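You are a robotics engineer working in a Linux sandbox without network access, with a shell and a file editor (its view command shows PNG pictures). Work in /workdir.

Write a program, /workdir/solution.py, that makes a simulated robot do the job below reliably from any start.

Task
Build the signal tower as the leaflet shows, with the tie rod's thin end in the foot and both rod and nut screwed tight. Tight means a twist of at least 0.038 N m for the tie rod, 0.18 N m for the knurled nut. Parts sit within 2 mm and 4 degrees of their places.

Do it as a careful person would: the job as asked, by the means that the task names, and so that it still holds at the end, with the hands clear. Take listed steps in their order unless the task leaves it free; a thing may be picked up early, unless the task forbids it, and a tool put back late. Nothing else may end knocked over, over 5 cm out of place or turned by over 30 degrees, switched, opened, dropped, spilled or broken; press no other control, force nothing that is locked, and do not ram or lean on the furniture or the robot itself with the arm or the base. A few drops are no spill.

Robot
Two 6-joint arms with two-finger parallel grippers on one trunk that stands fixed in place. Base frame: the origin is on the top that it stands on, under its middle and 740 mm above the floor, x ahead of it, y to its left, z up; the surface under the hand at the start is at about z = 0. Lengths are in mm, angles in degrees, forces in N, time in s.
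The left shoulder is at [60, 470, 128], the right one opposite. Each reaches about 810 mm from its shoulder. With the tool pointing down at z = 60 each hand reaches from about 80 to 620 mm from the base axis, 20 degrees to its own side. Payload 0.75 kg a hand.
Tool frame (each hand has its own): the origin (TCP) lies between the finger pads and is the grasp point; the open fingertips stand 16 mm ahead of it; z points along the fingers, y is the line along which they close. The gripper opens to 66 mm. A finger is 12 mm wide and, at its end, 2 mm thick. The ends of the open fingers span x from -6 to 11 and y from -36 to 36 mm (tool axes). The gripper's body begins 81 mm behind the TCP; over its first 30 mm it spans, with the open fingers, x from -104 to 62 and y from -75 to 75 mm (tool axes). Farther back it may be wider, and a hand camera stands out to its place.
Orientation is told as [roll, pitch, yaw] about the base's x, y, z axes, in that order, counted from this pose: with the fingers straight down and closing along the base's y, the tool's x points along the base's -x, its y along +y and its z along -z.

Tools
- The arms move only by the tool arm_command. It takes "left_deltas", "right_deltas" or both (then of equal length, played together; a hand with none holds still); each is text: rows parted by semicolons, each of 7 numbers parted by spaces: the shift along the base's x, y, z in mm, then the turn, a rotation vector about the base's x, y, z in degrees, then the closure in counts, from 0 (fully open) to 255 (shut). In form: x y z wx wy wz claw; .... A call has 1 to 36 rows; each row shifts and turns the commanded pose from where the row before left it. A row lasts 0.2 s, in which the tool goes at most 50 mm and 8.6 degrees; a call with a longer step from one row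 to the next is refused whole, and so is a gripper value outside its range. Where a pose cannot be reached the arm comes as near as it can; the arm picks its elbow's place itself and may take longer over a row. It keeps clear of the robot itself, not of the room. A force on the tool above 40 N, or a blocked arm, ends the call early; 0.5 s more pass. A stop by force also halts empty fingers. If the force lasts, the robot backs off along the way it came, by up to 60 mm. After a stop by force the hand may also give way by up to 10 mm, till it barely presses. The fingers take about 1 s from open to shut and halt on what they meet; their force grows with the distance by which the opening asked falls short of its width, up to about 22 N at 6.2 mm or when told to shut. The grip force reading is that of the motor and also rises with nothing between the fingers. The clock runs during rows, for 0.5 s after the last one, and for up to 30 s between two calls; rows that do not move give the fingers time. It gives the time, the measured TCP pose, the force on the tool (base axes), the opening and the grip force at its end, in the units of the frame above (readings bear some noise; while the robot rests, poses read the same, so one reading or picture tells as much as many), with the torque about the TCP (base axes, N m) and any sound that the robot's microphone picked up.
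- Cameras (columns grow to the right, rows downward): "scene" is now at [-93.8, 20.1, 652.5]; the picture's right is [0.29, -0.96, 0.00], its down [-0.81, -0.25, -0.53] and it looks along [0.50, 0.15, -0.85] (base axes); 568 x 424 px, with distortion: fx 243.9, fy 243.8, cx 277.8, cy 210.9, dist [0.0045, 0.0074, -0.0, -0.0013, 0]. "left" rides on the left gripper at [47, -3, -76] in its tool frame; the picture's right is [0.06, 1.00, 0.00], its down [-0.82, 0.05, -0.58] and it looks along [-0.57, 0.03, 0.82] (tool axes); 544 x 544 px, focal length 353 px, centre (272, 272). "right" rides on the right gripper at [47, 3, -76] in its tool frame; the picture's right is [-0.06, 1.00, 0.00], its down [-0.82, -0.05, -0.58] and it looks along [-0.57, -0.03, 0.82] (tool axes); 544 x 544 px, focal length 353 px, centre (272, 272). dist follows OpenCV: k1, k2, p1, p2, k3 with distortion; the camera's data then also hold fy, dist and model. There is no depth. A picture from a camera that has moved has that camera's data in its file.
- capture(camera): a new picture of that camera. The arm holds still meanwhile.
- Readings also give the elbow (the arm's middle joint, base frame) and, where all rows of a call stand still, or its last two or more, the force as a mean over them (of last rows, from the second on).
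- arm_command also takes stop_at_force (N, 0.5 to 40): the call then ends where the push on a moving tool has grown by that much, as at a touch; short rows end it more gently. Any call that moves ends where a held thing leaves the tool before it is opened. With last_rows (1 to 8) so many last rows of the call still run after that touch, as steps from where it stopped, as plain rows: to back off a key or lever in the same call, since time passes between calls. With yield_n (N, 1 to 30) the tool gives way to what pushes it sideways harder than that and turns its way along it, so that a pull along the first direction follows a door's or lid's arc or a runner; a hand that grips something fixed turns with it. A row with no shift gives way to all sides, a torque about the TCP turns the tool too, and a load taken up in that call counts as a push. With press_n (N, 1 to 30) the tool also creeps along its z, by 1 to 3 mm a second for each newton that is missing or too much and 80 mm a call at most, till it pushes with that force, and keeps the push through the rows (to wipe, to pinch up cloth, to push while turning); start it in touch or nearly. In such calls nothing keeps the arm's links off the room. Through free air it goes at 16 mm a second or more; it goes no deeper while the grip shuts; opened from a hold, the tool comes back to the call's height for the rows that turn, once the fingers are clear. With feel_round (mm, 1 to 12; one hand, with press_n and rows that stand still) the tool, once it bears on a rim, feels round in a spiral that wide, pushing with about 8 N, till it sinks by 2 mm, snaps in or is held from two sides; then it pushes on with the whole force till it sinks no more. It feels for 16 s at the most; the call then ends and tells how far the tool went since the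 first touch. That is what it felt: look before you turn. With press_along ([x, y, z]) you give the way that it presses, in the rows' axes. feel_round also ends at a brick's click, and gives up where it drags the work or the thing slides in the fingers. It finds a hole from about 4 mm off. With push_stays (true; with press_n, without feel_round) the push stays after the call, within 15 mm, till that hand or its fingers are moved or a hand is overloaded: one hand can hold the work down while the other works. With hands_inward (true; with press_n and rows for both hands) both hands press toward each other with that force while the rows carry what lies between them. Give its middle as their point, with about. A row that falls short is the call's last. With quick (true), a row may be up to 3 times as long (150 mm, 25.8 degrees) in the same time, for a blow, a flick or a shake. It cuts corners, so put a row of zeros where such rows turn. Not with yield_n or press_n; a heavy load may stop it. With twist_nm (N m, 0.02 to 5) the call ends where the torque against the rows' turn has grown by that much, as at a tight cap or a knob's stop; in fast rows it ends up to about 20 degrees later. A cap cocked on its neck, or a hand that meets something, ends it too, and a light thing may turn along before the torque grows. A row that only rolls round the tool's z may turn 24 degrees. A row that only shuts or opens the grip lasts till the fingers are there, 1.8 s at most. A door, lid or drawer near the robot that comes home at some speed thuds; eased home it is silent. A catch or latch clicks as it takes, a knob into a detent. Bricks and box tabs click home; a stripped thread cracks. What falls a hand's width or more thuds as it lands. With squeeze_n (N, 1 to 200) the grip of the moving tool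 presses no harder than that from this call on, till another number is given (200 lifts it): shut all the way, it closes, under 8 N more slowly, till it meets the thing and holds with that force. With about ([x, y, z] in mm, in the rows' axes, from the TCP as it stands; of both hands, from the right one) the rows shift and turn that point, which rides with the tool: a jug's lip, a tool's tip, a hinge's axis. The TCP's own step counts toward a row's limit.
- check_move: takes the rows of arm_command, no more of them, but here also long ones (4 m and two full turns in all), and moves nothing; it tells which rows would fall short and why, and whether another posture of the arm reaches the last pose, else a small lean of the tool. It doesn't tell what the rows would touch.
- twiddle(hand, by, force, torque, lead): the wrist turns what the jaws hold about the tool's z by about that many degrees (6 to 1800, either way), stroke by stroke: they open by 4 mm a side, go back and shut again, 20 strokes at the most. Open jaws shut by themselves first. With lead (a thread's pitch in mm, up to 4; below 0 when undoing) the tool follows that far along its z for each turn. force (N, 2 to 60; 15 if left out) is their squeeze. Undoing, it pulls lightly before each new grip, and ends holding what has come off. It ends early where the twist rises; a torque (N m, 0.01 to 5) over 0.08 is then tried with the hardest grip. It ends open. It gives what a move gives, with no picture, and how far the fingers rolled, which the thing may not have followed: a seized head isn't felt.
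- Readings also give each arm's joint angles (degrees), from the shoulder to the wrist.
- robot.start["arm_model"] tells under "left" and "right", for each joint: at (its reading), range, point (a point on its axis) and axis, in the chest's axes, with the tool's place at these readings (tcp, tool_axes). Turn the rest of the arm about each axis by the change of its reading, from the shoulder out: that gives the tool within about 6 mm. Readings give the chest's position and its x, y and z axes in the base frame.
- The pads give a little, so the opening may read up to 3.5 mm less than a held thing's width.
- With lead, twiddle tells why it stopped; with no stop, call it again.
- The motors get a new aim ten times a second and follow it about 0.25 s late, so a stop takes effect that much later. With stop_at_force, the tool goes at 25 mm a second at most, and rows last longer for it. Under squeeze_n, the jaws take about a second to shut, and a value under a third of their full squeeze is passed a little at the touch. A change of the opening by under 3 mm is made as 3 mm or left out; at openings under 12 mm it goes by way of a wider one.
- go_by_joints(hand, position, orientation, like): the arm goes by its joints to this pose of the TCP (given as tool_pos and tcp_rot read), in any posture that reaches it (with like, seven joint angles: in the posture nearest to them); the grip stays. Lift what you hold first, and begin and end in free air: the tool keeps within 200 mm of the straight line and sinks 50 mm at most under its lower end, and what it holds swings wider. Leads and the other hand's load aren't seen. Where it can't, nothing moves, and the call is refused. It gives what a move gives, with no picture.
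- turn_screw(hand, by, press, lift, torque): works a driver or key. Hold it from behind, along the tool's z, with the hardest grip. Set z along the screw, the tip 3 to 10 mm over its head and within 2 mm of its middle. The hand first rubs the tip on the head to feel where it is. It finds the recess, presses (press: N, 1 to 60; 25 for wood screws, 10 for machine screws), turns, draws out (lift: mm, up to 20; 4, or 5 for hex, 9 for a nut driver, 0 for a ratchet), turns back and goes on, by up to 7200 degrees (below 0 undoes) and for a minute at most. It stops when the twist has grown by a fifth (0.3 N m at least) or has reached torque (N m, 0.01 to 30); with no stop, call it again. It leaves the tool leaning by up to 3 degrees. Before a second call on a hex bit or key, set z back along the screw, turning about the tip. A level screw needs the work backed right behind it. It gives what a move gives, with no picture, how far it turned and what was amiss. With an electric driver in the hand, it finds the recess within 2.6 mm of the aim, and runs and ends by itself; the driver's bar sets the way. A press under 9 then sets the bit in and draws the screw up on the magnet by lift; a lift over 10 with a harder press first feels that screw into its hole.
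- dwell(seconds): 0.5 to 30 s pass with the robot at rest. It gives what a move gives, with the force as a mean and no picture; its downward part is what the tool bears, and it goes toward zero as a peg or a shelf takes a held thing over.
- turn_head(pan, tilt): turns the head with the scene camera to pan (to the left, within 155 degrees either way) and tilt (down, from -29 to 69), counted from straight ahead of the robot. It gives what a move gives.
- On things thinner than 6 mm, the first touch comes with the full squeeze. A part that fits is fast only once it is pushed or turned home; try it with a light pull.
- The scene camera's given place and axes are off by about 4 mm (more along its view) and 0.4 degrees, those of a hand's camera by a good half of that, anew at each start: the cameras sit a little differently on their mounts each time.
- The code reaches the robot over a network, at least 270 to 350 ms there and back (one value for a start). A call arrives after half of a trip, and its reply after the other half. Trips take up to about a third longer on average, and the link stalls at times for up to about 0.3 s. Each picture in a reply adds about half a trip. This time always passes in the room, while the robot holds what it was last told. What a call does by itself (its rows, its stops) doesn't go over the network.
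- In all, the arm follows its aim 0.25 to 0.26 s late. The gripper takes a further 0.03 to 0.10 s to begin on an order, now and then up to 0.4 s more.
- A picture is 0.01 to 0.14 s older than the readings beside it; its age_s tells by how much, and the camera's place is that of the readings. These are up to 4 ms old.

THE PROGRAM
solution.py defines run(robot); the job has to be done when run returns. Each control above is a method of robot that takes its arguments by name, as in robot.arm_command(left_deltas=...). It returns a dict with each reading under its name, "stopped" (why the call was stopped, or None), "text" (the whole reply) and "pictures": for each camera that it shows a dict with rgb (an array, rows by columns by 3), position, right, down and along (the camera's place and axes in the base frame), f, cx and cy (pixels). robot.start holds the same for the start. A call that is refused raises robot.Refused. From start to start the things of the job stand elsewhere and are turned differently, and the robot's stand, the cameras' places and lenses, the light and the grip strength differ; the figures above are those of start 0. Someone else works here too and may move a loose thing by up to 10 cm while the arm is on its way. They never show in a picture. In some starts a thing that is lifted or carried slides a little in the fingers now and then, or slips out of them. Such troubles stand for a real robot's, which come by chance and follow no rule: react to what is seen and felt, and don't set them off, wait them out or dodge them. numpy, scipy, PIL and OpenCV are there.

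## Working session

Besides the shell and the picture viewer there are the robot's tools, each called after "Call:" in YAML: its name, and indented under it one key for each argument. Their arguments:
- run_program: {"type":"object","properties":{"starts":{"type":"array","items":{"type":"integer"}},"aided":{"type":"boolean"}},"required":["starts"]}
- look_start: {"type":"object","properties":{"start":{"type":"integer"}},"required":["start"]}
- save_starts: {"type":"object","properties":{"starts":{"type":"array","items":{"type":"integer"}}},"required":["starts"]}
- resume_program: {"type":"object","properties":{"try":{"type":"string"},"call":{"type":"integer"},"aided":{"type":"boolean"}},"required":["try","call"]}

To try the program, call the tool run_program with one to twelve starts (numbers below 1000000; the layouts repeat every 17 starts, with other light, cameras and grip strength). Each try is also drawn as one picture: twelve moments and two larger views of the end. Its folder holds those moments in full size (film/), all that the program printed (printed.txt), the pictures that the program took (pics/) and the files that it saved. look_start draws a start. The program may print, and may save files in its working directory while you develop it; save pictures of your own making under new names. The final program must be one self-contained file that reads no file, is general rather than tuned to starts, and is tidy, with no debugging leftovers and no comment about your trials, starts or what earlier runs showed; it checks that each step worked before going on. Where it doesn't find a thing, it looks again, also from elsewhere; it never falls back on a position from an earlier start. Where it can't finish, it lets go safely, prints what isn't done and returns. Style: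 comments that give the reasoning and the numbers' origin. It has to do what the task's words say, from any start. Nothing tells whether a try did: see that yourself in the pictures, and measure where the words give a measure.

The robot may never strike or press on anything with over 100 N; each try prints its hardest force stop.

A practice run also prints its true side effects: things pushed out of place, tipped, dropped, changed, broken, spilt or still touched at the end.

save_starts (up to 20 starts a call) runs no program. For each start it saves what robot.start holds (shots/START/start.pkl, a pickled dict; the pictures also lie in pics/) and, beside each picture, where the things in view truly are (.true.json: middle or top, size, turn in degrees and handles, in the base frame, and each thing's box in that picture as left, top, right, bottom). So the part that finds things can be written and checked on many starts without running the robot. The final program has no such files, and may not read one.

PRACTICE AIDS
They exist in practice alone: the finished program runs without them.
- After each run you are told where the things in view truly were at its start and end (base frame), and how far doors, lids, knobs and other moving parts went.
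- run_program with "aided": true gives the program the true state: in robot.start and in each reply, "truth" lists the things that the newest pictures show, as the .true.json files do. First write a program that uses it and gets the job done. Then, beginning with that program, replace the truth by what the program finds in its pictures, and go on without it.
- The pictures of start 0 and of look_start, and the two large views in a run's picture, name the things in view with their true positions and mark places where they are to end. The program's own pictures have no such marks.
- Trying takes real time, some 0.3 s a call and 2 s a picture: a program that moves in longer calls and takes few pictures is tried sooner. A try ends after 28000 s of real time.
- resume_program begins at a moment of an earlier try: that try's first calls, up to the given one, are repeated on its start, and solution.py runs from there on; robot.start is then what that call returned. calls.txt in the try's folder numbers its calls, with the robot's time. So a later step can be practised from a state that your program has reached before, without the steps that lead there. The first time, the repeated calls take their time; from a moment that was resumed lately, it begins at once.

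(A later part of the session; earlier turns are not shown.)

```bash
cd /workdir && md5sum solution.py && wc -l solution.py && ls runs | tail -20
```

```text
27dd72087396f16e3f24e9c88a0e9ee2  solution.py
2002 solution.py
052_start29
053_start113
053_start27
053_start29
054_start27
055_start27
056_start27
057_start27
058_start27
059_start113
059_start27
059_start29
063_start3001
063_start3002
063_start3003
063_start3004
063_start3005
063_start3006
063_start3007
063_start3008
```

Call:
run_program:
  starts: [3009,3010,3011,3012,3013,3014,3015,3016,3017]

```text
start 3009: the program ran to its end; ended at 1082 s after 578 calls; force stops 0; side effects: none; picture: runs/064_start3009/film.png
truly, at the start (base frame, mm): buzzer middle [192.0, -181.0, 26.0], turned 104.0 degrees; white lamp tier middle [387.0, 143.0, 26.0], turned 0.0 degrees; blue lamp tier middle [276.0, -146.0, 26.0], turned -109.0 degrees; green lamp tier middle [147.0, 282.0, 26.0], turned 152.0 degrees; orange lamp tier middle [321.0, 271.0, 26.0], turned -134.0 degrees; red lamp tier middle [124.0, 196.0, 26.0], turned 111.0 degrees; tower cover middle [158.0, -103.0, 19.0], turned -56.0 degrees; tie rod middle [366.0, -158.0, 25.0], turned 0.0 degrees; knurled nut middle [326.0, -223.0, 17.0], turned 97.0 degrees; tower foot middle [215.0, 20.0, 36.0], turned -90.0 degrees; tower kit board middle [260.0, 20.0, 13.0], turned -90.0 degrees; signal tower leaflet middle [527.0, 17.0, 133.0], turned -90.0 degrees
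truly, at the end (base frame, mm): buzzer middle [215.0, 20.0, 74.0], turned 85.0 degrees; white lamp tier middle [215.0, 20.0, 100.0], turned -41.0 degrees; blue lamp tier middle [215.0, 20.0, 127.0], turned -114.0 degrees; green lamp tier middle [215.0, 20.0, 154.0], turned -160.0 degrees; orange lamp tier middle [214.0, 20.0, 181.0], turned -140.0 degrees; red lamp tier middle [214.0, 20.0, 208.0], turned 169.0 degrees; tower cover middle [214.0, 20.0, 228.0], turned -97.0 degrees; tie rod middle [215.0, 20.0, 150.0], turned -170.0 degrees; knurled nut middle [215.0, 20.0, 246.0], turned 122.0 degrees
Trying again: the part slipped out of the fingers.
The tower is built.
The rod took a twist of 0.060 N m.
The nut took a twist of 0.251 N m.

start 3010: the program ran to its end; ended at 1294 s after 726 calls; force stops 0; side effects: none; picture: runs/064_start3010/film.png
truly, at the start (base frame, mm): buzzer middle [105.0, -297.0, 26.0], turned 37.0 degrees; white lamp tier middle [338.0, 148.0, 26.0], turned 173.0 degrees; blue lamp tier middle [194.0, -135.0, 26.0], turned -170.0 degrees; green lamp tier middle [99.0, 318.0, 26.0], turned 65.0 degrees; orange lamp tier middle [207.0, 284.0, 26.0], turned 143.0 degrees; red lamp tier middle [72.0, 212.0, 26.0], turned 149.0 degrees; tower cover middle [53.0, -123.0, 14.0], turned -169.0 degrees; tie rod middle [316.0, -158.0, 25.0], turned 0.0 degrees; knurled nut middle [188.0, -252.0, 17.0], turned 0.0 degrees
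truly, at the end (base frame, mm): buzzer middle [165.0, 21.0, 74.0], turned -23.0 degrees; white lamp tier middle [165.0, 20.0, 100.0], turned 132.0 degrees; blue lamp tier middle [165.0, 20.0, 127.0], turned -175.0 degrees; green lamp tier middle [165.0, 20.0, 154.0], turned -50.0 degrees; orange lamp tier middle [166.0, 21.0, 181.0], turned 47.0 degrees; red lamp tier middle [165.0, 21.0, 208.0], turned 102.0 degrees; tower cover middle [166.0, 21.0, 228.0], turned 116.0 degrees; tie rod middle [165.0, 21.0, 150.0], turned 134.0 degrees; knurled nut middle [165.0, 21.0, 246.0], turned -116.0 degrees
Trying again: the part slipped out of the fingers.
Trying again: the part slipped out of the fingers.
Trying again: the part slipped out of the fingers.
The tower is built.
The rod took a twist of 0.047 N m.
The nut took a twist of 0.235 N m.

start 3011: the program ran to its end; ended at 1026 s after 578 calls; force stops 0; side effects: none; picture: runs/064_start3011/film.png
truly, at the start (base frame, mm): buzzer middle [88.0, -304.0, 26.0], turned 50.0 degrees; white lamp tier middle [295.0, 99.0, 26.0], turned 57.0 degrees; blue lamp tier middle [243.0, -147.0, 26.0], turned 149.0 degrees; green lamp tier middle [111.0, 146.0, 26.0], turned 12.0 degrees; orange lamp tier middle [247.0, 197.0, 26.0], turned 178.0 degrees; red lamp tier middle [113.0, 287.0, 26.0], turned 101.0 degrees; tower cover middle [107.0, -167.0, 19.0], turned -143.0 degrees; tie rod middle [316.0, -208.0, 25.0], turned 0.0 degrees; knurled nut middle [170.0, 62.0, 17.0], turned 166.0 degrees; signal tower leaflet middle [475.0, -30.0, 133.0], turned -90.0 degrees; tower kit board middle [210.0, -30.0, 13.0], turned -90.0 degrees; tower foot middle [165.0, -30.0, 36.0], turned -90.0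 degrees
truly, at the end (base frame, mm): buzzer middle [165.0, -30.0, 74.0], turned -66.0 degrees; white lamp tier middle [165.0, -31.0, 100.0], turned 95.0 degrees; blue lamp tier middle [165.0, -31.0, 127.0], turned 138.0 degrees; green lamp tier middle [165.0, -31.0, 154.0], turned 36.0 degrees; orange lamp tier middle [165.0, -31.0, 181.0], turned -169.0 degrees; red lamp tier middle [165.0, -30.0, 208.0], turned -167.0 degrees; tower cover middle [165.0, -30.0, 228.0], turned 175.0 degrees; knurled nut middle [165.0, -31.0, 246.0], turned 136.0 degrees
The tower is built.
The rod took a twist of 0.087 N m.
The nut took a twist of 0.261 N m.

start 3012: the program ran to its end; ended at 945 s after 518 calls; force stops 0; side effects: none; picture: runs/064_start3012/film.png
truly, at the start (base frame, mm): buzzer middle [193.0, -395.0, 26.0], turned 164.0 degrees; white lamp tier middle [391.0, -32.0, 26.0], turned 124.0 degrees; blue lamp tier middle [326.0, -291.0, 26.0], turned -112.0 degrees; green lamp tier middle [179.0, 148.0, 26.0], turned 135.0 degrees; orange lamp tier middle [342.0, 261.0, 21.0], turned 94.0 degrees; red lamp tier middle [240.0, 70.0, 26.0], turned -90.0 degrees; tower cover middle [173.0, 36.0, 19.0], turned 6.0 degrees; tie rod middle [416.0, -258.0, 25.0], turned 0.0 degrees; knurled nut middle [293.0, -363.0, 17.0], turned 147.0 degrees; tower foot middle [265.0, -80.0, 36.0], turned -90.0 degrees
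truly, at the end (base frame, mm): buzzer middle [265.0, -80.0, 74.0], turned 89.0 degrees; white lamp tier middle [265.0, -79.0, 100.0], turned 147.0 degrees; blue lamp tier middle [265.0, -80.0, 127.0], turned -134.0 degrees; green lamp tier middle [265.0, -80.0, 154.0], turned 168.0 degrees; orange lamp tier middle [265.0, -81.0, 181.0], turned -60.0 degrees; red lamp tier middle [265.0, -80.0, 208.0], turned -160.0 degrees; tower cover middle [265.0, -80.0, 228.0], turned -17.0 degrees; tie rod middle [265.0, -80.0, 150.0], turned -172.0 degrees; knurled nut middle [265.0, -80.0, 246.0], turned 84.0 degrees; tower foot middle [265.0, -80.0, 36.0], turned -97.0 degrees; tower kit board middle [310.0, -80.0, 13.0], turned -90.0 degrees
The tower is built.
The rod took a twist of 0.084 N m.
The nut took a twist of 0.248 N m.

start 3013: the program ran to its end; ended at 1047 s after 557 calls; force stops 0; side effects: none; picture: runs/064_start3013/film.png
truly, at the start (base frame, mm): buzzer middle [137.0, -294.0, 26.0], turned 81.0 degrees; white lamp tier middle [274.0, 14.0, 26.0], turned -7.0 degrees; blue lamp tier middle [215.0, -141.0, 26.0], turned 38.0 degrees; green lamp tier middle [57.0, 253.0, 22.0], turned -152.0 degrees; orange lamp tier middle [272.0, 242.0, 26.0], turned 159.0 degrees; red lamp tier middle [55.0, 133.0, 22.0], turned -98.0 degrees; tower cover middle [124.0, -198.0, 19.0], turned 15.0 degrees; tie rod middle [316.0, -208.0, 25.0], turned 0.0 degrees; knurled nut middle [201.0, -322.0, 17.0], turned 51.0 degrees
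truly, at the end (base frame, mm): buzzer middle [165.0, -30.0, 74.0], turned 174.0 degrees; white lamp tier middle [165.0, -30.0, 100.0], turned -8.0 degrees; blue lamp tier middle [165.0, -31.0, 127.0], turned 16.0 degrees; green lamp tier middle [165.0, -31.0, 154.0], turned -90.0 degrees; orange lamp tier middle [165.0, -30.0, 181.0], turned 177.0 degrees; red lamp tier middle [165.0, -30.0, 208.0], turned -32.0 degrees; tower cover middle [165.0, -30.0, 228.0], turned 18.0 degrees; tie rod middle [165.0, -30.0, 150.0], turned -167.0 degrees; knurled nut middle [165.0, -30.0, 246.0], turned -128.0 degrees
Trying again: the fingers shut to 0 mm at the cover.
The tower is built.
The rod took a twist of 0.082 N m.
The nut took a twist of 0.278 N m.

start 3014: the program ran to its end; ended at 1806 s after 977 calls; force stops 0; side effects: none; picture: runs/064_start3014/film.png
truly, at the start (base frame, mm): buzzer middle [211.0, -193.0, 26.0], turned 89.0 degrees; white lamp tier middle [321.0, 170.0, 26.0], turned 10.0 degrees; blue lamp tier middle [436.0, 40.0, 26.0], turned 96.0 degrees; green lamp tier middle [176.0, 347.0, 26.0], turned 62.0 degrees; orange lamp tier middle [253.0, 286.0, 26.0], turned -93.0 degrees; red lamp tier middle [176.0, -38.0, 26.0], turned -94.0 degrees; tower cover middle [164.0, 190.0, 17.0], turned 166.0 degrees; tie rod middle [416.0, -108.0, 25.0], turned 0.0 degrees; knurled nut middle [468.0, -202.0, 13.0], turned -95.0 degrees; tower foot middle [265.0, 70.0, 36.0], turned -90.0 degrees; tower kit board middle [310.0, 70.0, 13.0], turned -90.0 degrees; signal tower leaflet middle [575.0, 70.0, 133.0], turned -90.0 degrees
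truly, at the end (base frame, mm): buzzer middle [264.0, 69.0, 74.0], turned 109.0 degrees; white lamp tier middle [265.0, 69.0, 100.0], turned 19.0 degrees; blue lamp tier middle [265.0, 69.0, 127.0], turned 115.0 degrees; green lamp tier middle [265.0, 69.0, 154.0], turned -176.0 degrees; orange lamp tier middle [265.0, 69.0, 181.0], turned -21.0 degrees; red lamp tier middle [265.0, 69.0, 208.0], turned -132.0 degrees; tower cover middle [265.0, 69.0, 228.0], turned -127.0 degrees; tie rod middle [265.0, 69.0, 150.0], turned -173.0 degrees; knurled nut middle [265.0, 69.0, 246.0], turned -38.0 degrees; tower foot middle [265.0, 69.0, 36.0], turned -93.0 degrees; tower kit board middle [310.0, 70.0, 13.0], turned -90.0 degrees
Trying again: the part slipped out of the fingers.
Trying again: the part slipped out of the fingers.
Trying again: the part slipped out of the fingers.
Trying again: the orange did not go down the rod.
Trying again: the tower was not seen.
Trying again: the tower was not seen.
Trying again: the tower was not seen.
Trying again: the orange has to be taken anew.
The tower is built.
The rod took a twist of 0.083 N m.
The nut took a twist of 0.245 N m.

start 3015: the program ran to its end; ended at 926 s after 512 calls; force stops 0; side effects: none; picture: runs/064_start3015/film.png
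truly, at the start (base frame, mm): buzzer middle [151.0, -256.0, 21.0], turned 173.0 degrees; white lamp tier middle [321.0, -101.0, 26.0], turned 69.0 degrees; blue lamp tier middle [372.0, 72.0, 26.0], turned 107.0 degrees; green lamp tier middle [149.0, 244.0, 21.0], turned 117.0 degrees; orange lamp tier middle [410.0, 362.0, 18.0], turned 89.0 degrees; red lamp tier middle [202.0, 143.0, 26.0], turned -54.0 degrees; tower cover middle [186.0, -147.0, 19.0], turned 35.0 degrees; tie rod middle [416.0, -158.0, 25.0], turned 0.0 degrees; knurled nut middle [302.0, -310.0, 10.0], turned -160.0 degrees; tower foot middle [265.0, 20.0, 36.0], turned -90.0 degrees; tower kit board middle [310.0, 20.0, 13.0], turned -90.0 degrees; signal tower leaflet middle [575.0, 23.0, 133.0], turned -89.0 degrees
truly, at the end (base frame, mm): buzzer middle [265.0, 21.0, 74.0], turned 123.0 degrees; white lamp tier middle [265.0, 20.0, 100.0], turned 63.0 degrees; blue lamp tier middle [264.0, 20.0, 127.0], turned 96.0 degrees; green lamp tier middle [264.0, 20.0, 154.0], turned -163.0 degrees; orange lamp tier middle [264.0, 20.0, 181.0], turned 57.0 degrees; red lamp tier middle [264.0, 21.0, 208.0], turned -12.0 degrees; tower cover middle [264.0, 21.0, 228.0], turned -3.0 degrees; tie rod middle [264.0, 20.0, 150.0], turned -171.0 degrees; knurled nut middle [264.0, 20.0, 246.0], turned -45.0 degrees
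The tower is built.
The rod took a twist of 0.081 N m.
The nut took a twist of 0.249 N m.

start 3016: the program ran to its end; ended at 1158 s after 683 calls; force stops 0; side effects: none; picture: runs/064_start3016/film.png
truly, at the start (base frame, mm): buzzer middle [131.0, -288.0, 26.0], turned -103.0 degrees; white lamp tier middle [305.0, 132.0, 26.0], turned -18.0 degrees; blue lamp tier middle [338.0, 5.0, 26.0], turned 179.0 degrees; green lamp tier middle [133.0, 320.0, 26.0], turned 135.0 degrees; orange lamp tier middle [308.0, 377.0, 17.0], turned 165.0 degrees; red lamp tier middle [145.0, 229.0, 26.0], turned 64.0 degrees; tower cover middle [180.0, -161.0, 19.0], turned 165.0 degrees; tie rod middle [366.0, -158.0, 25.0], turned 0.0 degrees; knurled nut middle [331.0, -248.0, 17.0], turned 95.0 degrees; signal tower leaflet middle [529.0, 0.0, 133.0], turned -90.0 degrees; tower kit board middle [260.0, 20.0, 13.0], turned -90.0 degrees; tower foot middle [215.0, 20.0, 36.0], turned -90.0 degrees
truly, at the end (base frame, mm): buzzer middle [215.0, 20.0, 74.0], turned -147.0 degrees; white lamp tier middle [215.0, 20.0, 100.0], turned -37.0 degrees; blue lamp tier middle [215.0, 20.0, 127.0], turned 164.0 degrees; green lamp tier middle [216.0, 20.0, 154.0], turned -151.0 degrees; orange lamp tier middle [215.0, 20.0, 181.0], turned 14.0 degrees; red lamp tier middle [215.0, 20.0, 208.0], turned 12.0 degrees; tower cover middle [215.0, 21.0, 228.0], turned 133.0 degrees; tie rod middle [215.0, 20.0, 150.0], turned 32.0 degrees; knurled nut middle [215.0, 20.0, 246.0], turned -121.0 degrees
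Trying again: the part slipped out of the fingers.
The tower is built.
The rod took a twist of 0.055 N m.
The nut took a twist of 0.221 N m.

start 3017: the program ran to its end; ended at 1038 s after 618 calls; force stops 0; side effects: none; picture: runs/064_start3017/film.png
truly, at the start (base frame, mm): buzzer middle [245.0, -339.0, 26.0], turned 90.0 degrees; white lamp tier middle [400.0, 57.0, 26.0], turned -14.0 degrees; blue lamp tier middle [374.0, -56.0, 26.0], turned 50.0 degrees; green lamp tier middle [179.0, 135.0, 26.0], turned 101.0 degrees; orange lamp tier middle [316.0, 238.0, 26.0], turned 77.0 degrees; red lamp tier middle [197.0, 304.0, 22.0], turned 24.0 degrees; tower cover middle [72.0, -209.0, 10.0], turned -49.0 degrees; tie rod middle [416.0, -208.0, 25.0], turned 0.0 degrees; knurled nut middle [313.0, -328.0, 17.0], turned 97.0 degrees; tower foot middle [265.0, -30.0, 36.0], turned -90.0 degrees; tower kit board middle [310.0, -30.0, 13.0], turned -90.0 degrees; signal tower leaflet middle [575.0, -30.0, 133.0], turned -90.0 degrees
truly, at the end (base frame, mm): buzzer middle [267.0, -34.0, 74.0], turned -17.0 degrees; white lamp tier middle [267.0, -34.0, 100.0], turned -27.0 degrees; blue lamp tier middle [267.0, -34.0, 127.0], turned 43.0 degrees; green lamp tier middle [267.0, -33.0, 154.0], turned 169.0 degrees; orange lamp tier middle [266.0, -33.0, 181.0], turned 104.0 degrees; red lamp tier middle [267.0, -33.0, 208.0], turned -140.0 degrees; tower cover middle [266.0, -33.0, 228.0], turned -138.0 degrees; tie rod middle [267.0, -33.0, 150.0], turned -170.0 degrees; knurled nut middle [267.0, -33.0, 246.0], turned -11.0 degrees
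The tower is built.
The rod took a twist of 0.048 N m.
The nut took a twist of 0.250 N m.
```

View /workdir/runs/063_start3003/film.png

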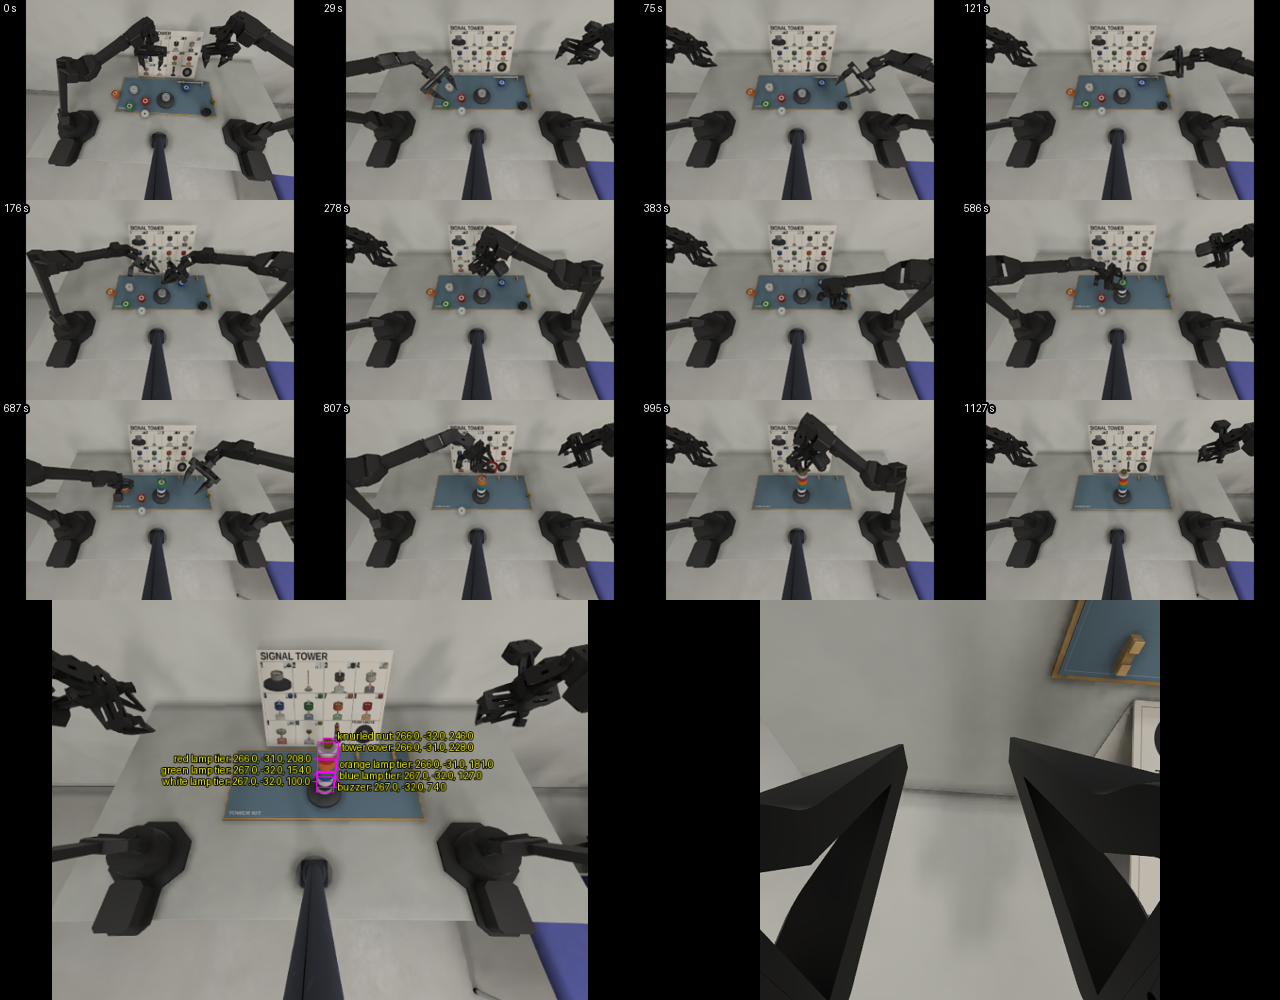

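View /workdir/runs/064_start3014/film.png

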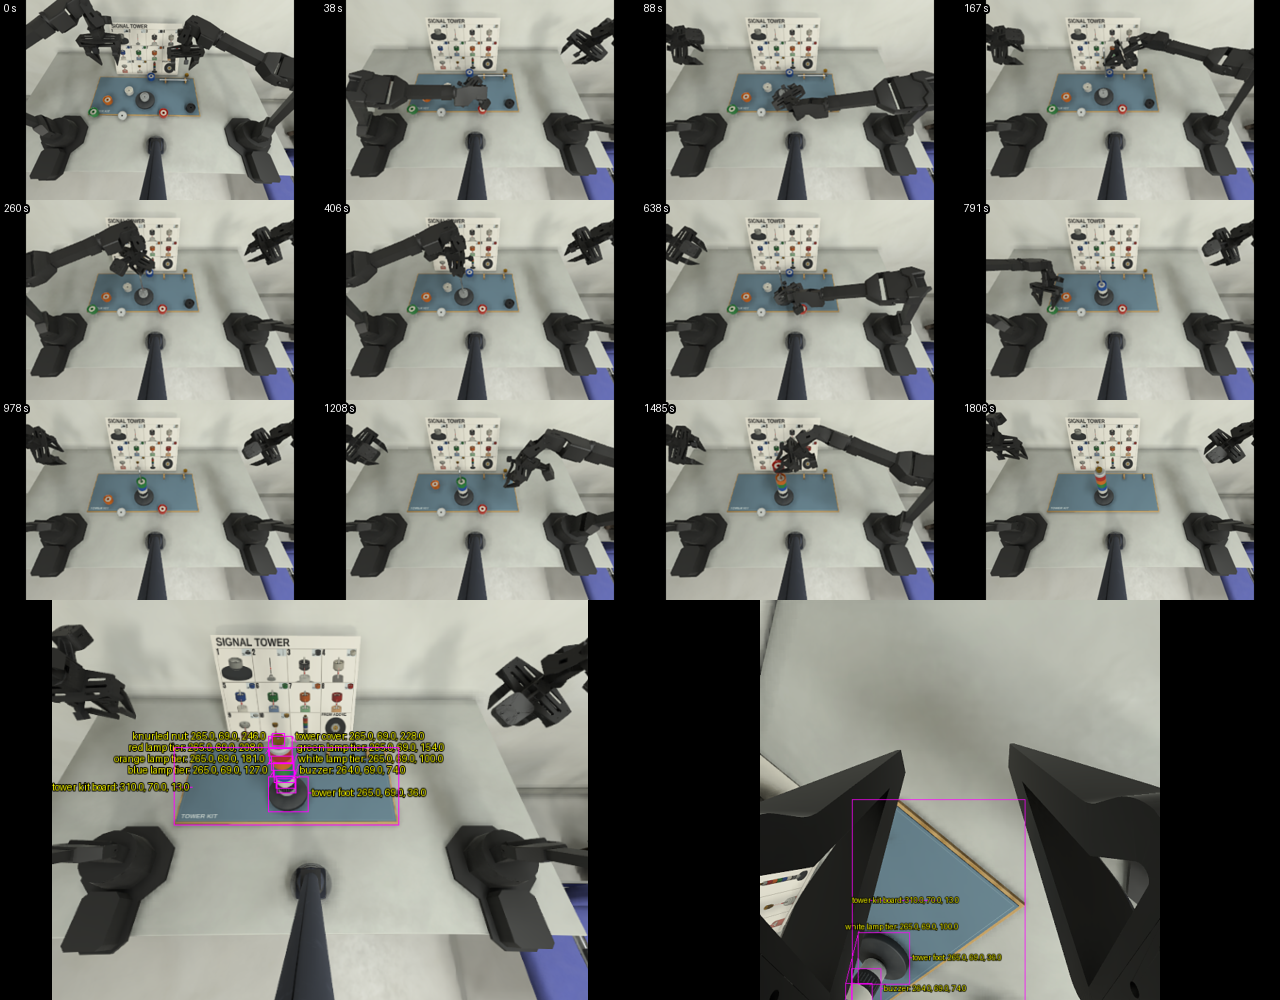

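View /workdir/runs/064_start3010/film.png

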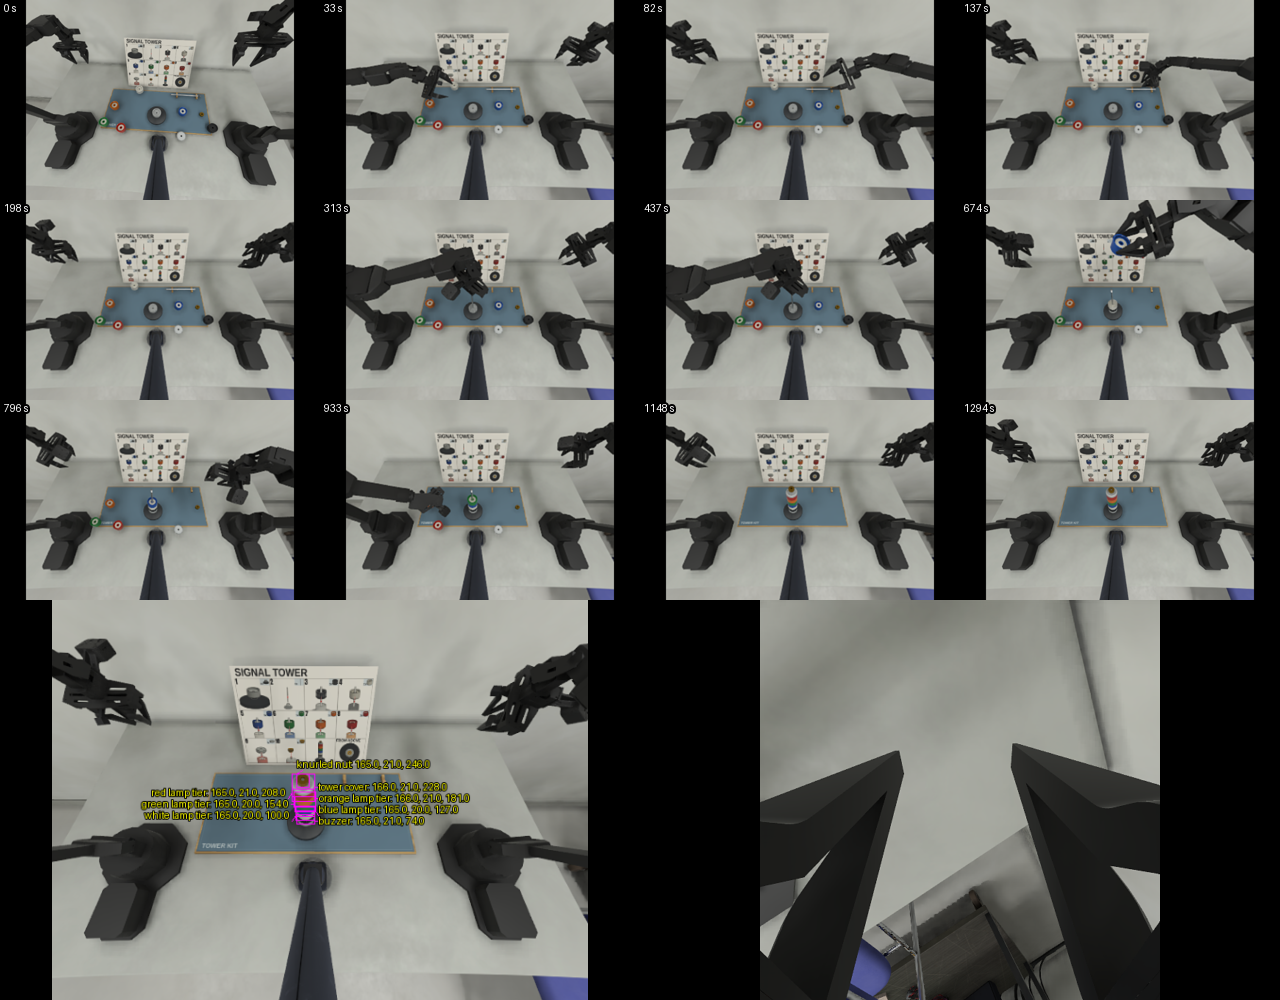

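```bash
cd /workdir && ls runs/064_start3014 && cat runs/064_start3014/printed.txt | head -40 && head -c 1500 runs/064_start3014/calls.txt && ls runs/064_start3014/pics | wc -l && ls src && wc -l src/*
```

```text
calls.txt
film
film.png
pics
printed.txt
solution.py
Trying again: the part slipped out of the fingers.
Trying again: the part slipped out of the fingers.
Trying again: the part slipped out of the fingers.
Trying again: the orange did not go down the rod.
Trying again: the tower was not seen.
Trying again: the tower was not seen.
Trying again: the tower was not seen.
Trying again: the orange has to be taken anew.
The tower is built.
The rod took a twist of 0.083 N m.
The nut took a twist of 0.245 N m.
1 1.3 s go_by_joints
2 4.0 s arm_command
3 5.0 s go_by_joints
4 6.0 s go_by_joints
5 8.9 s arm_command
6 9.9 s go_by_joints
7 11.3 s turn_head
8 11.6 s capture
9 14.7 s arm_command
10 15.8 s go_by_joints
11 17.1 s dwell
12 17.4 s capture
13 21.1 s arm_command
14 22.2 s go_by_joints
15 23.5 s dwell
16 23.8 s capture
17 26.6 s arm_command
18 27.6 s go_by_joints
19 29.0 s dwell
20 29.3 s capture
21 32.2 s arm_command
22 33.2 s go_by_joints
23 34.5 s dwell
24 34.8 s capture
25 38.3 s arm_command
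26 39.3 s go_by_joints
27 40.6 s dwell
28 41.0 s capture
29 44.8 s arm_command
30 45.8 s go_by_joints
31 47.1 s dwell
32 47.4 s capture
33 49.8 s arm_command
34 50.9 s go_by_joints
35 52.2 s dwell
36 52.6 s capture
37 58.3 s arm_command
38 59.3 s go_by_joints
39 61.8 s arm_command
40 62.9 s go_by_joints
41 64.2 s dwell
42 64.5 s capture
43 67.6 s arm_command
44 68.6 s go_by_joints
45 70.0 s dwell
46 70.3 s capture
47 74.1 s arm_command
48 75.2 s go_by_joints
49 76.5 s dwell
50 76.8 s capture
51 80.9 s arm_command
52 81.9 s go_by_joints
53 83.2 s dwell
54 83.6 s capture
55 87.9 s arm_command
56 88.9 s go_by_joints
57 90.2 s dwell
58 90.5 s capture
59 93.2 s arm_command
60 94.2 s go_by_joints
61 95.5 s dwell
62 95.8 s capture
63 98.3 s arm_command
64 99.4 s go_by_joints
65 100.7 s dwell
66 101.0 s capture
67 107.3 s arm_command
68 108.3 s go_by_joints
69 128.2 s arm_command
70 129.2 s go_by_joints
71 130.6 s dwell
72 130.9 s capture
73 134.4 s arm_command
74 135.4 s go_by_joints
75 136.7 s 212
10_base.py
20_arm.py
30_view.py
35_kit.py
37_find.py
40_room.py
50_robot.py
60_survey.py
70_job.py
   119 src/10_base.py
   134 src/20_arm.py
   278 src/30_view.py
   139 src/35_kit.py
   223 src/37_find.py
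   127 src/40_room.py
   276 src/50_robot.py
   240 src/60_survey.py
   490 src/70_job.py
  2026 total
```

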